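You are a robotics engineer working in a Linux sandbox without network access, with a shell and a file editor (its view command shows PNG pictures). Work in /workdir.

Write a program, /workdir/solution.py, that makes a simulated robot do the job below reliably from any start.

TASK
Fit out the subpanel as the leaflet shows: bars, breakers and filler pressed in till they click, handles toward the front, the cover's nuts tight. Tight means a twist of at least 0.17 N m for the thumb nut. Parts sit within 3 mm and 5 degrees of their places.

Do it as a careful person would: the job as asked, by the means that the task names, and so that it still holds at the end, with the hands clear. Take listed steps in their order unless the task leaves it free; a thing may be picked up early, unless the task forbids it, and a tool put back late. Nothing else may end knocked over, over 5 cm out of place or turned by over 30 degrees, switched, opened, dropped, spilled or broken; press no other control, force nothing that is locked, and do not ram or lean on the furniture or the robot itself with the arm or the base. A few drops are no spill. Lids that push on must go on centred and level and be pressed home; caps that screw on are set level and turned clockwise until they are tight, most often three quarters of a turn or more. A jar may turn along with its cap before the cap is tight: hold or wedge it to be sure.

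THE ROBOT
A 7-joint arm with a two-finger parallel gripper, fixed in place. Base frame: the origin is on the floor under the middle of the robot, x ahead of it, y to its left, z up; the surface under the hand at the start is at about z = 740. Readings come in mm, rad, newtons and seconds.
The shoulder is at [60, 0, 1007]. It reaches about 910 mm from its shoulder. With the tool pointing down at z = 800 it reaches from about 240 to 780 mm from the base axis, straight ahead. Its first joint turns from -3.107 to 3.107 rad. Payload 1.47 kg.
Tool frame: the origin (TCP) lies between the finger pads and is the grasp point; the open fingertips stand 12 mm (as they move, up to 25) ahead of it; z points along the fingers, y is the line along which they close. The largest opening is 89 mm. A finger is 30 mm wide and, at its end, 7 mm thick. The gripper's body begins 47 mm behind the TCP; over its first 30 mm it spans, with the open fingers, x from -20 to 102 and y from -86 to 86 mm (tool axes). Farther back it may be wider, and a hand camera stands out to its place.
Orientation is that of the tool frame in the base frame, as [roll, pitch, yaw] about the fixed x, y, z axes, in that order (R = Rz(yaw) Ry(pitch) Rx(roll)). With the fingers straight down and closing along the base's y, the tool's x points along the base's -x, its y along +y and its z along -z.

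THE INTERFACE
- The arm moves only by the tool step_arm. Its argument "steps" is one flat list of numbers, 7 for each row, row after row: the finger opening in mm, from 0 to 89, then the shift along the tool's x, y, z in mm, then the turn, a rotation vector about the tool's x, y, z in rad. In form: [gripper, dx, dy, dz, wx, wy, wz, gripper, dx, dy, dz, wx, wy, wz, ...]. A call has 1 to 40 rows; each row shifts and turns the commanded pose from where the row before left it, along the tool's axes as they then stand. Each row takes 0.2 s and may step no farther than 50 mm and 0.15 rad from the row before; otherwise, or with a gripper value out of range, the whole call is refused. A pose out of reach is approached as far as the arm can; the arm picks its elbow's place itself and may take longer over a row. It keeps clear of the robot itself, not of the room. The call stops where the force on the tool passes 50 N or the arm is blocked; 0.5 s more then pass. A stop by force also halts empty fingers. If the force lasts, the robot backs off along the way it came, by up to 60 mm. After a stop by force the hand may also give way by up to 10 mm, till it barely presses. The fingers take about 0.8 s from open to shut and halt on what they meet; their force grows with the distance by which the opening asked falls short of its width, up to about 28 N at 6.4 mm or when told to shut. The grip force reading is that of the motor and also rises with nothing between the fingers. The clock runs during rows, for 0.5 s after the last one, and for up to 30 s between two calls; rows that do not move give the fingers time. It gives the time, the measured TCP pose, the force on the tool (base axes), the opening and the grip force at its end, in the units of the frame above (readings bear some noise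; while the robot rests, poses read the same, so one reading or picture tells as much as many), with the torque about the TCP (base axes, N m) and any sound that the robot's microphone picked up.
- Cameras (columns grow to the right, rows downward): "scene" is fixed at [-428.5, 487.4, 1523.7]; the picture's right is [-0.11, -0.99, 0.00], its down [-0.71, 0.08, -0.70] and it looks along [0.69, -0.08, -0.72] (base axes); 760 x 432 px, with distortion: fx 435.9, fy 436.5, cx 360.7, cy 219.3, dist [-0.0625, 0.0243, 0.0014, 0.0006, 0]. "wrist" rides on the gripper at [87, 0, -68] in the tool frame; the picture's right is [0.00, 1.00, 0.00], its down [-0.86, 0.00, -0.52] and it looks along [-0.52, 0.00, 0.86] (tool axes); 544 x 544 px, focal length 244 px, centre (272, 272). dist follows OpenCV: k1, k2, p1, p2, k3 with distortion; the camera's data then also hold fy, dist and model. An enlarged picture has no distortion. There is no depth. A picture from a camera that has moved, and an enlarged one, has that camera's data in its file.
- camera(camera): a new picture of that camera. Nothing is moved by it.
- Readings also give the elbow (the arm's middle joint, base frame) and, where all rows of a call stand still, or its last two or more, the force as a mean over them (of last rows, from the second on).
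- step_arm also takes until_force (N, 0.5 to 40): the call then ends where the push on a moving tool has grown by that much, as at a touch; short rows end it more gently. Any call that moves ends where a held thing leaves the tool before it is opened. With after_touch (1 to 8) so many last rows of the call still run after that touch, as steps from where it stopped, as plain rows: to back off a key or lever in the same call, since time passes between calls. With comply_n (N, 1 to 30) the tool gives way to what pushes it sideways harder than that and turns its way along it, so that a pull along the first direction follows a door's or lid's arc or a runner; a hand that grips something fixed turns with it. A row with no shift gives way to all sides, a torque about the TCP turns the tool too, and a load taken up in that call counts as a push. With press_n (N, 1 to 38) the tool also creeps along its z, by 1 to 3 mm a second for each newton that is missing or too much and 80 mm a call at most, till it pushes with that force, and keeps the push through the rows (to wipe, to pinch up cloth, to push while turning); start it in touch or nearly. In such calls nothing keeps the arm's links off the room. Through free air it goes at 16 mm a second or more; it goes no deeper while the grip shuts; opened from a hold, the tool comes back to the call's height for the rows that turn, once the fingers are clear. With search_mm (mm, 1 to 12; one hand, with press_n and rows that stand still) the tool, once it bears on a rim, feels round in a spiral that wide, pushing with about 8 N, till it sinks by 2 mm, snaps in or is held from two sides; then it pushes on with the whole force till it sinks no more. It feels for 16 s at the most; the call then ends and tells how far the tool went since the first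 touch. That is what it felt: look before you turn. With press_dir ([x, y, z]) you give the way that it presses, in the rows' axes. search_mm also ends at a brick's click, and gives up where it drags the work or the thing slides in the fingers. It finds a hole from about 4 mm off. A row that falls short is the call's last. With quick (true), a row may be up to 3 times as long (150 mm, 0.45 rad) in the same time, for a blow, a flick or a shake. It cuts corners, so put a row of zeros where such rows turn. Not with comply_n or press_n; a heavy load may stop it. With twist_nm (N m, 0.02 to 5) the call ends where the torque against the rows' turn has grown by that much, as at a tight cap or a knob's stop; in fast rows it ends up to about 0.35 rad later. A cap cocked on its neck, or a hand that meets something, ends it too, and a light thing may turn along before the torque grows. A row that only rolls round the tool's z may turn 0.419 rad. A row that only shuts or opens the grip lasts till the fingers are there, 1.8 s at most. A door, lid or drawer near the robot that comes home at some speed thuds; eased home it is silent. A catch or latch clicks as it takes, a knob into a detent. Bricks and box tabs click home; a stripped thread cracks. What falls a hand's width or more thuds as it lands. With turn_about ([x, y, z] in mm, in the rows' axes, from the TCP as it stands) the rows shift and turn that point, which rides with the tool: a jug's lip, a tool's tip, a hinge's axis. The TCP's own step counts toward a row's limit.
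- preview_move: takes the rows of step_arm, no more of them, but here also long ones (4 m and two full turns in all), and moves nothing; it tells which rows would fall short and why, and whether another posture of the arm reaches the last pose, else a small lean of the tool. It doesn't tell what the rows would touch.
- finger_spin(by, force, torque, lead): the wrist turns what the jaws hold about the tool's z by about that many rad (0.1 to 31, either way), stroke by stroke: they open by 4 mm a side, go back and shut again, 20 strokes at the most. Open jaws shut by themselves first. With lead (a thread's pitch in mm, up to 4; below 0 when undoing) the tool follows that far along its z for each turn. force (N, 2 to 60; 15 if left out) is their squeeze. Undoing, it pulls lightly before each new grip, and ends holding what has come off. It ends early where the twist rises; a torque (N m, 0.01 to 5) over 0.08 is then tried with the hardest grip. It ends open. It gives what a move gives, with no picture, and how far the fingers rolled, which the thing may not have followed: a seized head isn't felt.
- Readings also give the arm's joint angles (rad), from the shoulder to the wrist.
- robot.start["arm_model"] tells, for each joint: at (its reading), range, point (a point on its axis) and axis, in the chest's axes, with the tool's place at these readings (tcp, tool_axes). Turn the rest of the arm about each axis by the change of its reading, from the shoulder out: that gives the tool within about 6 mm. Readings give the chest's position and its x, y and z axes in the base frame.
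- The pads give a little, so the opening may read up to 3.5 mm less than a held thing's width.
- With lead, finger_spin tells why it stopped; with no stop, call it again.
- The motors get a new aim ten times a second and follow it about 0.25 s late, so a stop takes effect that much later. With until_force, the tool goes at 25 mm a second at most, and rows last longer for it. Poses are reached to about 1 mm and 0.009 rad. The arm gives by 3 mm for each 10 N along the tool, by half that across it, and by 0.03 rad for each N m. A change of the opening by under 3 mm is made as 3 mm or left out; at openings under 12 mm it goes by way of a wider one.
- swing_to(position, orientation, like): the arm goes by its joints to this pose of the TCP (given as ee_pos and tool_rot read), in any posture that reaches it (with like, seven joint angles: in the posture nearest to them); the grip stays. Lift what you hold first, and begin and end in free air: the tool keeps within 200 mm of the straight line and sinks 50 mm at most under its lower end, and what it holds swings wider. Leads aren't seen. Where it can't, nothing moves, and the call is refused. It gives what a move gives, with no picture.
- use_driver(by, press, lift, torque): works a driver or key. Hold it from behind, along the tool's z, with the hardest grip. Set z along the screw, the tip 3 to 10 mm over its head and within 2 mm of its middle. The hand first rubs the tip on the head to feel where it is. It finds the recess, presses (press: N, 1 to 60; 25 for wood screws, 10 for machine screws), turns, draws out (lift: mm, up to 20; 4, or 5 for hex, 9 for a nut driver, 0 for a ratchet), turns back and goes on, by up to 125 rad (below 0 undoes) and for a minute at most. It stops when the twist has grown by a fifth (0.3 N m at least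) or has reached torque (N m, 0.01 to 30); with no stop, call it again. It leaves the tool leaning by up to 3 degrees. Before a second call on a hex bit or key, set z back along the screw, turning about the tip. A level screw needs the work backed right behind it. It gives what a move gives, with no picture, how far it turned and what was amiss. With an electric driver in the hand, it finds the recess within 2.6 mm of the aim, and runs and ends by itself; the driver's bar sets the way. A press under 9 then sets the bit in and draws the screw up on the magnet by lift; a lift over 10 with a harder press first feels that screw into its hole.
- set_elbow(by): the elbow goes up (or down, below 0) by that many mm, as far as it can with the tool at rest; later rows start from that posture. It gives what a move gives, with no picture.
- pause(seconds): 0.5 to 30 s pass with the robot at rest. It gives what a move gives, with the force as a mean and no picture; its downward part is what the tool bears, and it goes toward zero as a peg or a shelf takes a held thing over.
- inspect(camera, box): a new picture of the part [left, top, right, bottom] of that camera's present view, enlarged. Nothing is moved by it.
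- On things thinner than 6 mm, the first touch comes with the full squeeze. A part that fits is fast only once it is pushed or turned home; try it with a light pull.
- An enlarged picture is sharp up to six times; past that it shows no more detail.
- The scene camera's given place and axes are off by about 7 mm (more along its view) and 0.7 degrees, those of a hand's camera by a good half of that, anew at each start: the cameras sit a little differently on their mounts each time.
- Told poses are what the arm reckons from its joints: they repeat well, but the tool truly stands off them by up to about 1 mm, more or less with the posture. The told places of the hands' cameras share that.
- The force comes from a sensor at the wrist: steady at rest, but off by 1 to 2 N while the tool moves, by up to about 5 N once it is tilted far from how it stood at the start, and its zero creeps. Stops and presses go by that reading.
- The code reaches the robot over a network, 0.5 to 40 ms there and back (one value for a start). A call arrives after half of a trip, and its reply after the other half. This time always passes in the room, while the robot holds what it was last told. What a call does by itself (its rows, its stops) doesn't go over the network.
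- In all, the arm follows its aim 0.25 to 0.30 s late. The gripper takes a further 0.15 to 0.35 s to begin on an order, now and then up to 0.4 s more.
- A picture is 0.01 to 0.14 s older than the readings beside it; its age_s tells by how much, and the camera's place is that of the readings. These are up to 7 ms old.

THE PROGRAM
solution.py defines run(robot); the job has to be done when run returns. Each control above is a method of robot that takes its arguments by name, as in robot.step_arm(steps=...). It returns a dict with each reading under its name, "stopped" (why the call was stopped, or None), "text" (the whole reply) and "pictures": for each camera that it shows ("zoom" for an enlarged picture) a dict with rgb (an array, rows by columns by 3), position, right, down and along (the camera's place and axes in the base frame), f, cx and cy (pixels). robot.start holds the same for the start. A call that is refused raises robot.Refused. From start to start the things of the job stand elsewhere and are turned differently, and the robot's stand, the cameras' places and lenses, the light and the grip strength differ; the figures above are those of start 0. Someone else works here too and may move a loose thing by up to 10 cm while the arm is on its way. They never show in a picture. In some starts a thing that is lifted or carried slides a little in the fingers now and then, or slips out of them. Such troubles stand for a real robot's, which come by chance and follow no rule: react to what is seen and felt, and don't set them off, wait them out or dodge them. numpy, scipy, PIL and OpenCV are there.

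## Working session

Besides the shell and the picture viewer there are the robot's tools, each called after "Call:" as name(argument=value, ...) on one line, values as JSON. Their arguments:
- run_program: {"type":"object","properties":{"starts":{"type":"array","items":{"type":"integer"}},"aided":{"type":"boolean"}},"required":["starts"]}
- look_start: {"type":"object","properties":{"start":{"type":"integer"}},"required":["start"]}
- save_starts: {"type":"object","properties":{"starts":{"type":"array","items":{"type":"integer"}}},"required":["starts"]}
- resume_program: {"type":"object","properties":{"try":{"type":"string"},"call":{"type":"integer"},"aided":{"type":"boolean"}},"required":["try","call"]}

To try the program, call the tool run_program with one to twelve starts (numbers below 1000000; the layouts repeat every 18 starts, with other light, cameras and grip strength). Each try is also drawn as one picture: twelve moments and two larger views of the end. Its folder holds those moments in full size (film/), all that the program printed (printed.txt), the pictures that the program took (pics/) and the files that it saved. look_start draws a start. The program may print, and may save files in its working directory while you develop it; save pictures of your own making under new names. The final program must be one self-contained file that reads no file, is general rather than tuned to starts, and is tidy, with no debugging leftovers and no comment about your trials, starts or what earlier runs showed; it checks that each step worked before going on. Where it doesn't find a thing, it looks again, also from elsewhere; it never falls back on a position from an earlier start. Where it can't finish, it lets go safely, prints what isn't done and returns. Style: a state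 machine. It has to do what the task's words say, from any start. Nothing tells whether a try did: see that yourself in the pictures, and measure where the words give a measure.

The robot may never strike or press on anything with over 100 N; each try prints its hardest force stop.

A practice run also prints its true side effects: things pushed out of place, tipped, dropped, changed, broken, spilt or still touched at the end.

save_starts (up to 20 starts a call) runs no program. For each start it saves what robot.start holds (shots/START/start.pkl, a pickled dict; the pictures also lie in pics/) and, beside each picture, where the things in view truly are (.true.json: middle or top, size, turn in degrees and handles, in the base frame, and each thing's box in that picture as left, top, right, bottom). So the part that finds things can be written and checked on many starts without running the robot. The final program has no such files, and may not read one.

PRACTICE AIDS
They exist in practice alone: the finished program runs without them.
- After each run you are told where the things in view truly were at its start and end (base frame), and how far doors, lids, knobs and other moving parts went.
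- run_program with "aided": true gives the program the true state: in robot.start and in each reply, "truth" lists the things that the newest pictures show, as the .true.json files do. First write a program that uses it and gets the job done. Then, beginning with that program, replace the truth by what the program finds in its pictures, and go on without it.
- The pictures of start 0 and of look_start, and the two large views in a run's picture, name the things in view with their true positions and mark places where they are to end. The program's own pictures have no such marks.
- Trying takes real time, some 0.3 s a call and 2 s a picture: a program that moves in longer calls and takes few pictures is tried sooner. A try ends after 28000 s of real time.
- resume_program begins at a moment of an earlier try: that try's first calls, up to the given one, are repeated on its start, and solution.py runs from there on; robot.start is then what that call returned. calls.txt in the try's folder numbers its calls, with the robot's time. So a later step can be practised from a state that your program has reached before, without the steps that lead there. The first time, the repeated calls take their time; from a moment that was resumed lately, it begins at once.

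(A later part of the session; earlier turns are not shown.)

```bash
cd /workdir; ls; wc -l src/*.py dev/*.py; cat build.sh
```

```text
__pycache__
build.sh
dev
pics
runs
shots
solution.py
src
start0
  226 src/a_geom.py
  125 src/b_models.py
  285 src/c_vision.py
  133 src/d_arm.py
  181 src/e_scene.py
   70 dev/ba.py
   60 dev/base.py
   25 dev/collect.py
   16 dev/e1.py
   48 dev/kin.py
   53 dev/lib.py
   36 dev/log.py
   54 dev/meas.py
   13 dev/mont.py
   54 dev/x.py
 1379 total
#!/bin/bash
# build.sh [extra files]: concatenates the modules into solution.py
cd /workdir; cat src/[a-y]_*.py "$@" > solution.py; python -m py_compile solution.py && wc -l solution.py
```

```bash
cd /workdir; cat src/a_geom.py src/b_models.py
```

```text
"""Fits out the kitchen subpanel as its leaflet shows.

The hand's camera finds the box and the parts by fitting their shapes to its pictures. A state
machine then takes the parts in the leaflet's order: it looks at a part, stands it up or brings
it within reach if need be, takes it, measures how it sits in the fingers, and presses it in
till it clicks (or, for a nut, runs it down till it is tight).

Lengths are in mm, angles in rad; a pose is a 4 x 4 matrix. The panel frame has its origin on
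the bench under the middle of the box, x along the slots from 1 to 8, y to the back, z up.
"""
import itertools
from dataclasses import dataclass
from functools import cached_property, lru_cache

import cv2
import numpy as np
from scipy import ndimage
from scipy.optimize import least_squares
from scipy.spatial import ConvexHull
from scipy.spatial.transform import Rotation

# ---------------------------------------------------------------- poses

EX, EY, EZ = np.eye(3)
DEG = np.pi / 180


def pose(position=(0, 0, 0), rotation=None):
    T = np.eye(4)
    T[:3, 3] = position
    if rotation is not None:
        T[:3, :3] = rotation
    return T


def shift(x=0.0, y=0.0, z=0.0):
    return pose((x, y, z))


def turn(vector):
    return pose(rotation=cv2.Rodrigues(np.asarray(vector, float))[0])


def flat(x, y, z, yaw):
    return shift(x, y, z) @ turn(EZ * yaw)


def inverse(T):
    return pose(-T[:3, :3].T @ T[:3, 3], T[:3, :3].T)


def apply(T, points):
    return np.asarray(points, float) @ T[:3, :3].T + T[:3, 3]


def twist(six):
    """The pose made of a shift and a rotation vector."""
    return shift(*six[:3]) @ turn(six[3:])


def rotation_vector(T):
    return Rotation.from_matrix(T[:3, :3]).as_rotvec()


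def unit(vector):
    return np.asarray(vector, float) / np.linalg.norm(vector)


def heading(vector):
    return np.arctan2(vector[1], vector[0])


def level(angle):
    return np.array([np.cos(angle), np.sin(angle), 0.0])


def leaning(side, lean=0.0):
    """The hand with its camera toward the level vector side; lean > 0 tips the camera down."""
    z = -EZ * np.cos(lean) - side * np.sin(lean)
    x = side * np.cos(lean) - EZ * np.sin(lean)
    return pose(rotation=np.c_[x, np.cross(z, x), z])


def moved(T, vector):
    return shift(*vector) @ T


def ramp(x, zero, one):
    return np.clip((x - zero) / (one - zero), 0, 1)


# ---------------------------------------------------------------- shapes

class Piece:
    """A convex solid, given by its corners."""

    def __init__(self, corners, paint=None):
        self.corners = np.asarray(corners, float)
        self.paint = paint
        self.hull = ConvexHull(self.corners)
        self.planes = np.unique(self.hull.equations.round(5), axis=0)
        self.low, self.high = self.corners.min(0), self.corners.max(0)

    def edges(self):
        """Each sharp edge, as its two ends and the normals of its two faces."""
        hull = self.hull
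        for i, (face, others) in enumerate(zip(hull.simplices, hull.neighbors)):
            for k, j in enumerate(others):
                normals = hull.equations[[i, j], :3]
                if i < j and normals[0] @ normals[1] < 0.999:
                    yield (*self.corners[np.delete(face, k)], *normals)

    def hides(self, eye, points):
        """Whether the solid lies between the eye and each point."""
        start = self.planes[:, :3] @ eye + self.planes[:, 3] + 0.12
        slope = (points - eye) @ self.planes[:, :3].T
        t = -start / np.where(np.abs(slope) < 1e-9, 1e-9, slope)
        enter = np.where(slope < 0, t, 0).max(1)
        leave = np.where(slope >= 0, t, 1).min(1)
        return np.maximum(enter, 0) < np.minimum(leave, 1)

    def distance(self, points):
        """A lower bound of each point's distance; below 0 inside."""
        faces = (points @ self.planes[:, :3].T + self.planes[:, 3]).max(1)
        beyond = np.maximum(np.maximum(self.low - points, points - self.high), 0)
        return np.where(faces > 0, np.maximum(faces, np.linalg.norm(beyond, axis=1)), faces)

    def skin(self, step):
        """Points all over the surface, at most about step apart."""
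        points = []
        for a, b, c in self.corners[self.hull.simplices]:
            n = int(max(np.linalg.norm(e) for e in (b - a, c - a, c - b)) / step) + 1
            i, j = np.array([(i, j) for i in range(n + 1) for j in range(n + 1 - i)]).T / n
            points.append(a + np.outer(i, b - a) + np.outer(j, c - a))
        points = np.vstack([self.corners] + points)
        first = np.unique(np.round(points / (0.8 * step)), axis=0, return_index=True)[1]
        return points[np.union1d(first, np.arange(len(self.corners)))]


def block(xs, ys, zs, paint=None):
    return Piece(list(itertools.product(xs, ys, zs)), paint)


def prism(xs, profile, paint=None):
    """A profile in y and z, drawn out along x."""
    return Piece([(x, y, z) for x in xs for y, z in profile], paint)


def circle(centre, radius, normal=EZ, n=12):
    a = unit(np.cross(normal, EY if abs(normal[1]) < 0.9 else EX))
    angles = np.arange(n) * 2 * np.pi / n
    return centre + radius * (np.outer(np.cos(angles), a) + np.outer(np.sin(angles), np.cross(normal, a)))


def rectangle(xs, ys, z):
    return np.array([(xs[0], ys[0], z), (xs[1], ys[0], z), (xs[1], ys[1], z), (xs[0], ys[1], z)], float)


def both(a):
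    return (-a, a)


@dataclass
class Mark:
    """A flat, convex patch on a surface: a label, a hole, a screw's head."""
    outline: np.ndarray
    normal: np.ndarray
    paint: str = None
    weight: float = 1.0


TONES = {'black': -1, 'white': 1, 'light': 1}


class Shape:
    """Solid pieces and marks, with sample points along the edges that a camera can make out.

    Pieces without a paint only hide things and stand in the way."""

    def __init__(self, pieces, marks=(), step=2.5):
        self.pieces, self.marks = pieces, marks
        self.corners = np.vstack([p.corners for p in pieces])
        self.low, self.high = self.corners.min(0), self.corners.max(0)
        self.middle = (self.low + self.high) / 2
        lines = [(a, b, left, right, left + right, 1.0, p.paint, True)
                 for p in pieces if p.paint for a, b, left, right in p.edges() if np.linalg.norm(b - a) > 2.5]
        lines += [(a, b, m.normal, m.normal, (a + b) / 2 - m.outline.mean(0), m.weight, m.paint, False)
                  for m in marks for a, b in zip(m.outline, np.roll(m.outline, 1, 0))]
        rows = []
        for a, b, left, right, outward, weight, paint, solid in lines:
            n = max(1, round(np.linalg.norm(b - a) / step))
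            rows += [np.r_[a + (b - a) * (i + 0.5) / n, unit(b - a), left, right, unit(outward),
                           weight, TONES.get(paint, 0), solid] for i in range(n)]
        rows = np.array(rows).reshape(-1, 18)
        self.points, self.tangents, self.left, self.right, self.outward = np.split(rows[:, :15], 5, axis=1)
        self.weights, self.tones, self.solid = rows[:, 15], rows[:, 16], rows[:, 17] > 0

    def hides(self, eye, points):
        hidden = np.zeros(len(points), bool)
        for piece in self.pieces:
            hidden |= piece.hides(eye, points)
        return hidden

    def distance(self, points):
        return np.min([piece.distance(points) for piece in self.pieces], axis=0)

    @cached_property
    def swatches(self):
        """For each paint, points that show it and the surface's normals there."""
        found = {}
        for piece in self.pieces:
            for plane in piece.planes:
                face = piece.corners[np.abs(piece.corners @ plane[:3] + plane[3]) < 0.01]
                if piece.paint and np.sort(np.ptp(face, axis=0))[1] > 3:
                    found.setdefault(piece.paint, []).append((face, plane[:3]))
        for mark in self.marks:
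            if mark.paint:
                found.setdefault(mark.paint, []).append((mark.outline, mark.normal))
        return {paint: (np.vstack([(face + face.mean(0)) / 2 for face, _ in faces]),
                        np.vstack([np.tile(normal, (len(face), 1)) for face, normal in faces]))
                for paint, faces in found.items()}

    @lru_cache(maxsize=None)
    def skin(self, step):
        return np.vstack([piece.skin(step) for piece in self.pieces])


# ---------------------------------------------------------------- the things of the job

BENCH_Z = 740.0
SLOT_PITCH, SLOT_Y, PAN_Z = 25.4, 26.5, 21.0
HOLDER_X, HOLDER_Y = 55.0, -60.0
STUD_X, STUD_Y, STUD_Z, RIM_Z = 124.0, -10.0, 83.0, 70.0
SHOULDER_Z, NOSE_Z, NOSE_LENGTH, BREAKER_LENGTH = 45.5, 57.8, 42.0, 74.0
HANDLE_Y, COVER_STAND = -36.0, 18.0


def slot_x(number):
    return (number - 4.5) * SLOT_PITCH


def breaker_shape(poles, body, handle, button=None):
    """Origin under the middle of the foot; the handle sits toward -y."""
    half = poles * SLOT_PITCH / 2 - 0.35
    end, nose = BREAKER_LENGTH / 2, NOSE_LENGTH / 2
    grip = 5.5 if poles == 1 else 20.0
    pieces = [
        prism(both(half), [(s * y, z) for s in both(1)
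                           for y, z in ((end - 1.5, 0), (end, 1.5), (end, SHOULDER_Z))], body),
        prism(both(half), [(s * y, z) for s in both(1)
                           for y, z in ((nose, SHOULDER_Z), (nose, NOSE_Z - 1.2), (nose - 1.2, NOSE_Z))], body),
        block(both(grip - 0.3), (-14.3, -7.7), (NOSE_Z, 67.0), handle)]
    if button:
        pieces.append(block(both(5.8), (8.3, 15.9), (NOSE_Z, NOSE_Z + 1.6), button))
    marks = [Mark(circle((x, -29.5, SHOULDER_Z + 0.5), 3.7), EZ)
             for x in (np.arange(poles) - (poles - 1) / 2) * SLOT_PITCH]
    marks += [Mark(circle((s * half, y, z), 2.0, s * EX, 8), s * EX, None, 0.7)
              for s in both(1) for y, z in ((-28.5, 17.7), (28.5, 38.0))]
    return Shape(pieces, marks)


def bar_shape():
    xs = np.arange(-30, 31, 12)
    marks = [Mark(circle((x, s * 5, 8), 2.5, s * EY, 8), s * EY, 'black', 1.5) for x in xs for s in both(1)]
    marks += [Mark(circle((x, 0, 16.6), 3.2, EZ, 8), EZ, 'brass') for x in xs]
    return Shape([block(both(40), both(5), (0, 16), 'metal')], marks)


def nut_shape():
    body = Piece(np.vstack([circle((0, 0, z), 12.1, n=16) for z in (0.5, 14.3)]), 'black')
    return Shape([body], [Mark(circle((0, 0, 14.8), 3.2), EZ, None, 1.5)])


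def filler_shape():
    return Shape([block(both(12), both(26), (5, 7.3), 'black'), block(both(11.5), both(21.5), (0, 5), 'black'),
                  block(both(3), both(14), (7.3, 19.6), 'black')], step=2.0)


def cover_shape():
    """Origin under the middle of the sheet."""
    pieces = [block(both(144), both(99), (0, 2), 'grey'),
              block(both(35), (HANDLE_Y - 4, HANDLE_Y + 4), (2, 21.5), 'black')]
    marks = [Mark(rectangle(both(102.2), (4.5, 48.4), 2), EZ),
             Mark(rectangle(both(101.8), (56, 68.7), 2), EZ, 'white'),
             Mark(rectangle(both(50), (-87.3, -57.3), 2), EZ, 'yellow')]
    marks += [Mark(circle((x, STUD_Y, 2), 3.5), EZ, None) for x in both(STUD_X)]
    return Shape(pieces, marks, step=5.0)


def box_shape():
    pieces = [block(both(155), both(109), (0, 12)), block(both(140), both(94), (12, 15)),
              block(both(107.5), (-16, 69), (15, PAN_Z), 'black'),
              block(both(107.5), (-16, -12), (PAN_Z, 35)), block(both(107.5), (65, 69), (PAN_Z, 35))]
    marks = [Mark(rectangle(both(101.6), (-31, -18.7), 15), EZ, 'white', 2.0),
             Mark(rectangle(both(137.7), both(91.9), 69.3), EZ, 'black', 0.7)]
    for s in both(1):
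        bracket = (s * 112, s * 138), (STUD_Y - 11.9, STUD_Y + 11.9)
        pieces += [block((s * 138, s * 140), both(94), (15, 69.2)),
                   block(both(140), (s * 92, s * 94), (15, 69.2)),
                   block(*bracket, (66.5, 68.4)),
                   block((s * STUD_X - 3, s * STUD_X + 3), (STUD_Y - 3, STUD_Y + 3), (68.4, STUD_Z)),
                   block((s * 11.5, s * 98.5), (HOLDER_Y - 8.7, HOLDER_Y + 8.7), (15, PAN_Z), 'black')]
        marks.append(Mark(rectangle(*bracket, 68.4), EZ, 'light', 2.0))
    return Shape(pieces, marks, step=4.0)


SHAPES = {
    'double breaker': breaker_shape(2, 'black', 'red'),
    'single breaker': breaker_shape(1, 'black', 'blue'),
    'arc fault breaker': breaker_shape(1, 'grey', 'black', 'green'),
    'ground fault breaker': breaker_shape(1, 'white', 'black', 'yellow'),
    'terminal bar': bar_shape(),
    'thumb nut': nut_shape(),
    'filler plate': filler_shape(),
    'panel cover': cover_shape(),
}
BOX = box_shape()

# ---------------------------------------------------------------- the hand

OPEN = 89.0
CAMERA_PITCH = 0.5435
CAMERA = shift(86.5, 0.0, -67.5) @ turn(-EY * CAMERA_PITCH) @ turn(EZ * np.pi / 2)


def tip_reach(opening):
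    """How far the fingertips stand ahead of the TCP; the fingers swing on 55 mm links."""
    return float(np.sqrt(55 ** 2 - (opening / 2 - 9) ** 2) - 29.5)


@lru_cache(maxsize=None)
def finger_shape(opening):
    y, z = opening / 2, tip_reach(opening)
    pieces = []
    for s in both(1):
        pieces += [block(both(15), (s * y, s * (y + 7)), (z - 38, z)),
                   block(both(9), (s * (y + 6), s * (y + 11.5)), (z - 40, z - 7)),
                   prism(both(11), [(s * a, b) for a, b in (
                       (y + 4, z - 38), (y + 15, z - 38), (y + 34, z - 59), (y + 42, z - 76), (y + 40, z - 84),
                       (35, -95), (min(y + 3, 13), -72), (y + 3, z - 48))])]
    return Shape(pieces)


PALM = Shape([
    Piece([(s * x, t * y, z) for s in both(1) for t in both(1)
           for x, y, z in ((19, 46, -47), (38, 52, -120), (40, 44, -150))]),
    block((-66, -25), both(22), (-130, -82)),
    Piece([(x, y, z) for y in both(24) for x, z in ((72, -72), (101, -53), (116, -80), (86, -100))]),
    Piece([(x, y, z) for y in both(8) for x, z in ((35, -128), (35, -108), (90, -95), (85, -80))]),
])
```

```bash
cd /workdir; cat src/c_vision.py src/d_arm.py
```

```text
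# ---------------------------------------------------------------- pictures

BENCH_TINT = np.array([0.18, 0.0, -0.42])
PAINTS = {
    'wood': lambda light, yellow, red: (ramp(yellow, 0.18, 0.3) * ramp(yellow, 0.85, 0.7) * ramp(light, -1.0, -0.7)
                                        * ramp(red, 0.42, 0.3) * ramp(red, -0.05, 0.05)),
    'black': lambda light, yellow, red: ramp(light, -0.35, -0.8),
    'grey': lambda light, yellow, red: ramp(light, -0.8, -0.45) * ramp(light, 0.35, 0.05) * ramp(yellow, 0.35, 0.2),
    'white': lambda light, yellow, red: ramp(light, -0.15, 0.3) * ramp(yellow, 0.35, 0.2),
    'metal': lambda light, yellow, red: ramp(light, -0.9, -0.5) * ramp(yellow, 0.35, 0.2),
    'brass': lambda light, yellow, red: ramp(yellow, 0.15, 0.45),
    'yellow': lambda light, yellow, red: ramp(yellow, 0.45, 0.8),
    'blue': lambda light, yellow, red: ramp(yellow, -0.08, -0.35),
    'red': lambda light, yellow, red: ramp(red, 0.25, 0.6),
    'green': lambda light, yellow, red: ramp(red, -0.08, -0.3),
}


class View:
    """A picture of the hand's camera. mount is how the camera sits off its nominal pose."""

    def __init__(self, picture, tool, opening, mount):
        self.rgb = np.ascontiguousarray(picture['rgb'][..., :3])
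        self.camera = tool @ CAMERA @ mount
        self.f = float(picture['f'])
        self.centre = np.array([picture['cx'], picture['cy']], float) - 0.5
        self.tool, self.opening = tool, round(opening)
        self.size = np.array(self.rgb.shape[1::-1])
        self.hand = cv2.distanceTransform(1 - self.draw_hand(), cv2.DIST_L2, 3) * 110 / self.f
        self.smooth = cv2.GaussianBlur(self.rgb.astype(np.float32), (0, 0), 0.8) + 14
        self.logs = np.log(self.smooth)

    @cached_property
    def colours(self):
        """Each pixel's brightness against the bench's, its yellowness and its redness."""
        red, green, blue = np.moveaxis(self.logs, 2, 0)
        bench = (red - blue > 0.25) & (red > green) & (red - green < 0.35) & ~self.hand_mask()
        usual = np.median(self.logs[bench], axis=0) if bench.mean() > 0.02 else self.logs.mean() + BENCH_TINT
        red, green, blue = np.moveaxis(self.logs - usual + BENCH_TINT, 2, 0)
        return np.dstack([green, green - blue, red - green]).astype(np.float32)

    @cached_property
    def wood(self):
        return PAINTS['wood'](*np.moveaxis(self.colours, 2, 0))

    def pixels(self, local):
        """The pixels of points given in the camera's frame."""
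        return self.centre + self.f * local[..., :2] / np.maximum(local[..., 2:], 1.0)

    def project(self, points):
        return self.pixels(apply(inverse(self.camera), points))

    def inside(self, pixels, border=3):
        return ((pixels > border) & (pixels < self.size - 1 - border)).all(-1)

    def outline(self, T, corners):
        """The outline of a convex solid in the picture, for drawing with 3 bits of fraction."""
        pixels = np.clip(self.project(apply(T, corners)), -4000, 4000)
        return cv2.convexHull(np.round(pixels * 8).astype(np.int32))

    def draw(self, canvas, T, shape, value=1):
        for piece in shape.pieces:
            if apply(inverse(self.camera) @ T, piece.corners)[:, 2].min() > 1:
                cv2.fillConvexPoly(canvas, self.outline(T, piece.corners), value, shift=3)
        return canvas

    def blank(self):
        return np.zeros(self.rgb.shape[:2], np.uint8)

    def draw_hand(self):
        mask = self.draw(self.blank(), self.tool, finger_shape(self.opening))
        mask[max(0, int(self.centre[1] + 0.72 * self.f)):] = 1
        return mask

    def hand_mask(self, margin=4.0):
        """Where the hand hides the view; the margin is in mm at the fingertips."""
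        return self.hand <= margin

    def shows(self, shape, T, points, others=(), margin=3.0):
        """Which points of a shape at T are in the picture and hidden by nothing."""
        placed = apply(T, points)
        pixels = self.project(placed)
        shown = self.inside(pixels)
        column, row = np.round(pixels[shown]).astype(int).T
        shown[shown] = self.hand[row, column] > margin
        for solid, where in [(shape, T), *others]:
            to_solid = inverse(where)
            if shown.any():
                shown[shown] = ~solid.hides(apply(to_solid, self.camera[:3, 3]), apply(to_solid, placed[shown]))
        return shown


def sample(image, pixels, border=0):
    """The image's values at an array of pixels (rows x columns x 2)."""
    pixels = pixels.astype(np.float32)
    return cv2.remap(image, pixels[..., 0], pixels[..., 1], cv2.INTER_LINEAR,
                     borderMode=cv2.BORDER_CONSTANT, borderValue=(border,) * 3)


def plan_grid(frame, xs, ys, cell, z=0.0):
    """Base-frame points of a raster that lies level in frame; columns run along x."""
    x, y = np.meshgrid(np.arange(*xs, cell), np.arange(*ys, cell))
    return apply(frame, np.stack([x, y, np.full_like(x, z, dtype=float)], -1))


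# ---------------------------------------------------------------- fitting a shape to edges

class EdgeFit:
    """Finds the numbers x for which a shape's edges lie on the edges in some views.

    place(x, view) gives the shape's pose in that view's camera frame; x starts at 0, and
    spread is how far each number is expected to be off."""

    STEP = 0.5

    def __init__(self, shape, views, place, spread, others=(), margin=3.0):
        self.shape, self.views, self.place, self.others = shape, views, place, others
        self.spread = np.asarray(spread, float)
        self.x = np.zeros(len(spread))
        self.margin = margin
        self.support = self.seen = 0.0

    def visible(self, view, T):
        """The weight of each edge sample in this view, 0 where it is hidden, and its tone."""
        shape = self.shape
        sight = inverse(T)[:3, 3] - shape.points
        sight /= np.linalg.norm(sight, axis=1)[:, None]
        a, b = (sight * shape.left).sum(1), (sight * shape.right).sum(1)
        inner = shape.solid & (np.minimum(a, b) > 0.05)
        weights = shape.weights * np.where(inner, 0.5, 1.0) * (np.maximum(a, b) > np.where(shape.solid, 0.02, 0.25))
        facing = weights > 0
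        weights[facing] *= view.shows(shape, view.camera @ T, shape.points[facing], self.others, self.margin)
        return weights, shape.tones * ~inner

    def measure(self, reach):
        """Edge strength across each visible sample, and how x moves the sample that way."""
        found = []
        n = int(reach / self.STEP) + 2
        for view in self.views:
            T = self.place(self.x, view)
            weights, tones = self.visible(view, T)
            i = np.flatnonzero(weights)
            if len(i) < 5:
                continue
            points = self.shape.points[i]
            local = apply(T, points)
            pixels = view.pixels(local)
            along = view.pixels(apply(T, points + self.shape.tangents[i])) - pixels
            length = np.linalg.norm(along, axis=1)[:, None] + 1e-9
            across = along[:, ::-1] * (1, -1) / length
            scale = view.f / local[:, 2:]
            slopes = [((view.pixels(apply(self.place(self.x + d, view), points)) - pixels) * across / scale).sum(1)
                      for d in np.diag(self.spread * 1e-3)]
            line = pixels[:, None] + (across * scale)[:, None] * (np.arange(-n, n + 1) * self.STEP)[:, None]
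            values = sum(sample(view.smooth, line + k * along[:, None]) for k in (-0.7, 0, 0.7))
            around = ndimage.uniform_filter1d(values.mean(2), 25, axis=1)[:, 1:-1] + 1
            rise = (values[:, 2:] - values[:, :-2]) * (np.maximum(1, 1.5 / scale) / around)[..., None]
            outward = ((view.pixels(apply(T, points + self.shape.outward[i])) - pixels) * across).sum(1)
            likely = rise.sum(2) * (outward * tones[i])[:, None] <= 0
            strength = np.linalg.norm(rise, axis=2) * likely * view.inside(line[:, 1:-1], 2)
            found.append((strength, np.array(slopes).T * 1e3, weights[i] * np.minimum(1, 2 * length / scale)[:, 0]))
        return [np.concatenate(part) for part in zip(*found)] if found else None

    def search(self, axes, reach):
        """Tries a grid of changes, given in spreads as one list of values for each number."""
        found = self.measure(reach)
        if found is None:
            return self
        strength, slopes, weights = found
        every = slice(None, None, len(weights) // 600 + 1)
        merit = ndimage.maximum_filter1d(strength / (strength + 0.15), 3, axis=1)[every]
        merit = np.pad(merit * weights[every, None], ((0, 0), (1, 1)))
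        axes = list(axes) + [[0]] * (len(self.x) - len(axes))
        grid = np.array(list(itertools.product(*axes)), np.float32)
        totals = []
        for chunk in np.array_split(grid, len(grid) // 2000 + 1):
            bins = np.rint(chunk @ slopes[every].T.astype(np.float32) / self.STEP).astype(int) + merit.shape[1] // 2
            totals.append(merit[np.arange(len(merit)), np.clip(bins, 0, merit.shape[1] - 1)].sum(1))
        self.x = self.x + grid[np.argmax(np.concatenate(totals))] * self.spread
        return self

    def refine(self, widths=(1.2, 0.8, 0.6, 0.5)):
        """Draws the samples to the nearest strong edges, within ever smaller widths."""
        for width in widths:
            found = self.measure(3 * width + 0.5)
            if found is None:
                self.support = self.seen = 0.0
                break
            strength, slopes, weights = found
            before, here, after = strength[:, :-2], strength[:, 1:-1], strength[:, 2:]
            offsets = (np.arange(here.shape[1]) - here.shape[1] // 2) * self.STEP
            offsets = offsets + self.STEP * (after - before) / (2 * np.maximum(2 * here - before - after, 1e-6))
            merit = np.where((here >= before) & (here > after), here ** 2 / (here ** 2 + 0.08 ** 2), 0)
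            change, rows = np.zeros(len(self.x)), np.arange(len(weights))
            for _ in range(5):
                miss = offsets - (slopes @ change)[:, None]
                pull = merit * np.exp(-0.5 * (miss / width) ** 2)
                best = (pull * np.sqrt(here)).argmax(1)
                w = weights * pull[rows, best] / width ** 2
                self.information = slopes.T @ (slopes * w[:, None]) + np.eye(len(change))
                change = np.linalg.solve(self.information, slopes.T @ (w * offsets[rows, best]) - self.x / self.spread)
            self.x = self.x + change * self.spread
            self.seen = weights.sum()
            self.support = float(weights @ pull.max(1) / self.seen)
        return self


def steps(reach, step):
    return np.arange(-reach, reach + 1e-9, step)


def slide(T, shape, x):
    """T shifted along the bench, turned about the shape's middle and raised."""
    middle = apply(T, shape.middle)
    return flat(*(middle + (x[0], x[1], x[3])), x[2]) @ moved(T, -middle)


def fit_resting(shape, T, views, others=(), reach=5.0, lift=0.15):
    """The pose of a thing that rests near T, and the fit that gave it."""
    radius = np.linalg.norm(shape.high - shape.low) / 2
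    fit = EdgeFit(shape, views, lambda x, view: inverse(view.camera) @ slide(T, shape, x),
                  (reach, reach, reach / radius, lift), others)
    if reach > 6:
        fit.search([steps(1, 0.125)] * 3, 2.4 * reach)
    fit.search([steps(min(1, 4 / reach), 0.8 / reach)] * 3 + [steps(1, 0.25) if lift > 1 else [0]], 10).refine()
    return slide(T, shape, fit.x), fit


# ---------------------------------------------------------------- finding the box

def spot_box(view):
    """The box's rough pose, by the dark pan, white strip and holders on its grey floor, and a score."""
    cell, half = 3.0, 56
    x, y = np.meshgrid(*[np.arange(-half, half + 1) * cell] * 2)
    points = plan_grid(shift(*view.camera[:2, 3]), both(600), both(600), cell, BENCH_Z + 18)
    pixels = view.project(points)
    light = sample(view.logs.mean(2), pixels, 4.5) - 4.5
    yellow = view.logs[..., 0] - view.logs[..., 2] > 0.4
    grey, wood = (sample(np.float32(~view.hand_mask() & mask), pixels) for mask in (~yellow, yellow))
    best = (0.0, None)
    for yaw in np.arange(0, 360, 4) * DEG:
        u, v = x * np.cos(yaw) + y * np.sin(yaw), y * np.cos(yaw) - x * np.sin(yaw)
        pattern = np.zeros(x.shape, np.float32)
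        pattern[(abs(u) < 108) & (v > -17) & (v < 69)] = -0.7
        pattern[(abs(u) < 102) & (v > -31) & (v < -18)] = 0.8
        pattern[(abs(abs(u) - HOLDER_X) < 45) & (abs(v - HOLDER_Y) < 9)] = -0.6
        floor = np.float32((abs(u) < 122) & (abs(v) < 78))
        apron = np.float32((abs(u) < 90) & (v > -140) & (v < -125))
        pattern = (pattern - pattern[floor > 0].mean()) * floor
        match, total, squares, greys, woods = (cv2.matchTemplate(a, b, cv2.TM_CCORR) for a, b in (
            (light, pattern), (light, floor), (light ** 2, floor), (grey, floor), (wood, apron)))
        variance = np.maximum(squares - total ** 2 / floor.sum(), 0.02 * floor.sum())
        score = match / np.sqrt(variance * (pattern ** 2).sum()) * (greys / floor.sum()) ** 2
        score *= np.minimum(1, 0.4 + woods / apron.sum())
        row, column = np.unravel_index(score.argmax(), score.shape)
        if score[row, column] > best[0]:
            best = (float(score[row, column]), flat(*points[row + half, column + half, :2], BENCH_Z, yaw))
    return best[1], best[0]


def sight_box(near, view):
    """The box's pose in a view's camera frame, the weights of its errors, and the edges' support."""
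    rough = inverse(view.camera) @ fit_resting(BOX, near, [view], reach=8, lift=4)[0]
    spread = np.array([4, 4, 4, 0.012, 0.012, 0.012])
    fit = EdgeFit(BOX, [view], lambda x, _: rough @ twist(x), spread, margin=6).refine((1.0, 0.7, 0.5))
    doubt = 10 * np.linalg.inv(fit.information) * np.outer(spread, spread) + np.diag([0.3] * 3 + [8e-4] * 3) ** 2
    return rough @ twist(fit.x), np.linalg.inv(np.linalg.cholesky(doubt)), fit.support


def calibrate(near, views):
    """The panel's pose, the camera's mount and the typical misfit, from views of the empty box."""
    sightings = [sight_box(near, view) for view in views]
    panel = flat(*near[:2, 3], BENCH_Z, heading(near[:3, 0]))
    spread = np.array([20, 20, 0.1, 1.5, 4, 4, 4, 0.007, 0.007, 0.007])

    def misses(x):
        found = [x / spread]
        for view, (seen, weights, _) in zip(views, sightings):
            miss = inverse(seen) @ inverse(view.tool @ CAMERA @ twist(x[4:])) @ slide(panel, BOX, x)
            found.append(weights @ np.r_[miss[:3, 3], rotation_vector(miss)])
        return np.concatenate(found)

    x = least_squares(misses, np.zeros(len(spread)), x_scale=spread, loss='soft_l1', f_scale=1.5).x
    return slide(panel, BOX, x), twist(x[4:]), float(np.abs(misses(x)[len(x):]).mean())


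# ---------------------------------------------------------------- the arm

class Setback(Exception):
    """A step didn't work out."""


class Kinematics:
    """The arm's joints, with the elbow kept upright (the third joint at 0)."""

    FREE = [0, 1, 3, 4, 5, 6]
    LOW = np.array([-2.3, -1.0, -1.0, 0.55, -2.8, 0.2, -2.88])
    HIGH = np.array([2.3, 1.6, 1.0, 3.0, 2.8, 2.6, 2.88])

    def __init__(self, start):
        model = start['arm_model']
        chest = pose(start['chest position'], np.transpose(start['chest axes']))
        self.at = np.array(model['at'])
        self.points = apply(chest, model['point'])
        self.axes = np.array([unit(chest[:3, :3] @ axis) for axis in model['axis']])
        self.tool = chest @ pose(model['tcp'], Rotation.from_matrix(np.transpose(model['tool_axes'])).as_matrix())
        self.shoulder = self.points[0]

    def chain(self, joints):
        """The tool's pose, and a point and the axis of each joint."""
        R, t, points, axes = np.eye(3), np.zeros(3), [], []
        for point, axis, angle in zip(self.points, self.axes, joints - self.at):
            points.append(R @ point + t)
            axes.append(R @ axis)
            R = R @ cv2.Rodrigues(axis * angle)[0]
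            t = points[-1] - R @ point
        return pose(t, R) @ self.tool, np.array(points), np.array(axes)

    def solve(self, T, near=None):
        """The joints for a pose, well within their ranges, or None."""
        if near is None:
            joints = np.array([heading(T[:3, 3] - 200 * T[:3, 2] - self.shoulder), 0.2, 0, 1.7, 0, 1.2, 0])
            joints[6] = heading(self.chain(joints)[0][:3, :3].T @ T[:3, 0])
        else:
            joints = np.array(near, float)
        for _ in range(25):
            now, points, axes = self.chain(joints)
            error = np.r_[(T - now)[:3, 3] / 300, cv2.Rodrigues(T[:3, :3] @ now[:3, :3].T)[0].ravel()]
            if np.abs(error).max() < 1e-3:
                if near is None:
                    joints[6] = (joints[6] + np.pi) % (2 * np.pi) - np.pi
                return joints if ((joints > self.LOW) & (joints < self.HIGH)).all() else None
            J = np.vstack([np.cross(axes, now[:3, 3] - points).T / 300, axes.T])[:, self.FREE]
            change = J.T @ np.linalg.solve(J @ J.T + 1e-3 * np.eye(6), error)
            joints[self.FREE] += change * min(1, 0.6 / np.abs(change).max())
        return None

    def outward(self, point):
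        return level(heading(point - self.shoulder))


class Arm:
    """The robot's controls, with its latest readings."""

    def __init__(self, robot):
        self.robot = robot
        self.kinematics = Kinematics(robot.start)
        self.mount = np.eye(4)
        self.grip = OPEN
        self.note(robot.start)
        self.lens = View(robot.start['pictures']['wrist'], self.tool, self.opening, self.mount)

    def note(self, reply):
        self.tool = pose(reply['ee_pos'], Rotation.from_euler('xyz', reply['tool_rot']).as_matrix())
        self.joints = np.array(reply['joint angles'])
        self.force = np.array(reply['wrist_force'])
        self.opening = reply['finger_gap']
        self.stopped = reply['stopped']
        self.clicked = any(line.startswith('heard') and ('snap' in line or 'click' in line)
                           for line in reply['text'].splitlines())

    def call(self, control, **arguments):
        try:
            self.note(getattr(self.robot, control)(**arguments))
        except self.robot.Refused as refusal:
            raise Setback(f'{control} was refused: {refusal}') from None

    def rows(self, rows, **options):
        for first in range(0, len(rows), 40):
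            steps = [float(v) for row in rows[first:first + 40] for v in (self.grip, *row)]
            self.call('step_arm', steps=steps, **options)
            if self.stopped:
                break

    def stay(self, rows, **options):
        self.rows(np.zeros((rows, 6)), **options)

    def jaws(self, opening):
        self.grip = float(np.clip(opening, 0, OPEN))
        self.stay(1)

    def line(self, T, step=40.0, **options):
        """Moves straight by the difference between T and where the tool stands."""
        change = inverse(self.tool) @ T
        travel, spin = change[:3, 3], rotation_vector(change)
        n = int(max(np.linalg.norm(travel) / step, np.linalg.norm(spin) / 0.12)) + 1
        self.rows([np.r_[turn(-spin * i / n)[:3, :3] @ travel, spin] / n for i in range(n)], **options)

    def off(self, T):
        """How far the tool is from T; a turn counts as the way it makes at 80 mm."""
        change = inverse(self.tool) @ T
        return max(np.linalg.norm(change[:3, 3]), 80 * np.linalg.norm(rotation_vector(change)))

    def swing(self, T, joints):
        self.call('swing_to', position=T[:3, 3].tolist(), like=joints.tolist(),
                  orientation=Rotation.from_matrix(T[:3, :3]).as_euler('xyz').tolist())
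        if self.stopped or self.off(T) > 8:
            raise Setback(f'the arm did not get there ({self.stopped})')

    def look(self, points=None):
        """A picture of the hand's camera, enlarged to take in the given points."""
        self.call('pause', seconds=0.5)
        if points is None:
            reply = self.robot.camera(camera='wrist')
        else:
            width = self.lens.size.min()
            pixels = np.clip(self.lens.pixels(apply(inverse(self.tool @ CAMERA @ self.mount), points)), 0, width)
            side = int(np.clip(np.ptp(pixels, axis=0).max(), width / 4, width))
            corner = np.clip((pixels.min(0) + pixels.max(0) - side) / 2, 0, width - side).astype(int)
            reply = self.robot.inspect(camera='wrist', box=np.r_[corner, corner + side].tolist())
        return View(next(iter(reply['pictures'].values())), self.tool, self.opening, self.mount)


def aiming(target, distance, side, lean=-CAMERA_PITCH):
    """The hand's pose in which its camera has the target in the middle of its picture."""
    T = leaning(side, lean)
    return moved(T, target - apply(T @ CAMERA, EZ * distance))
```

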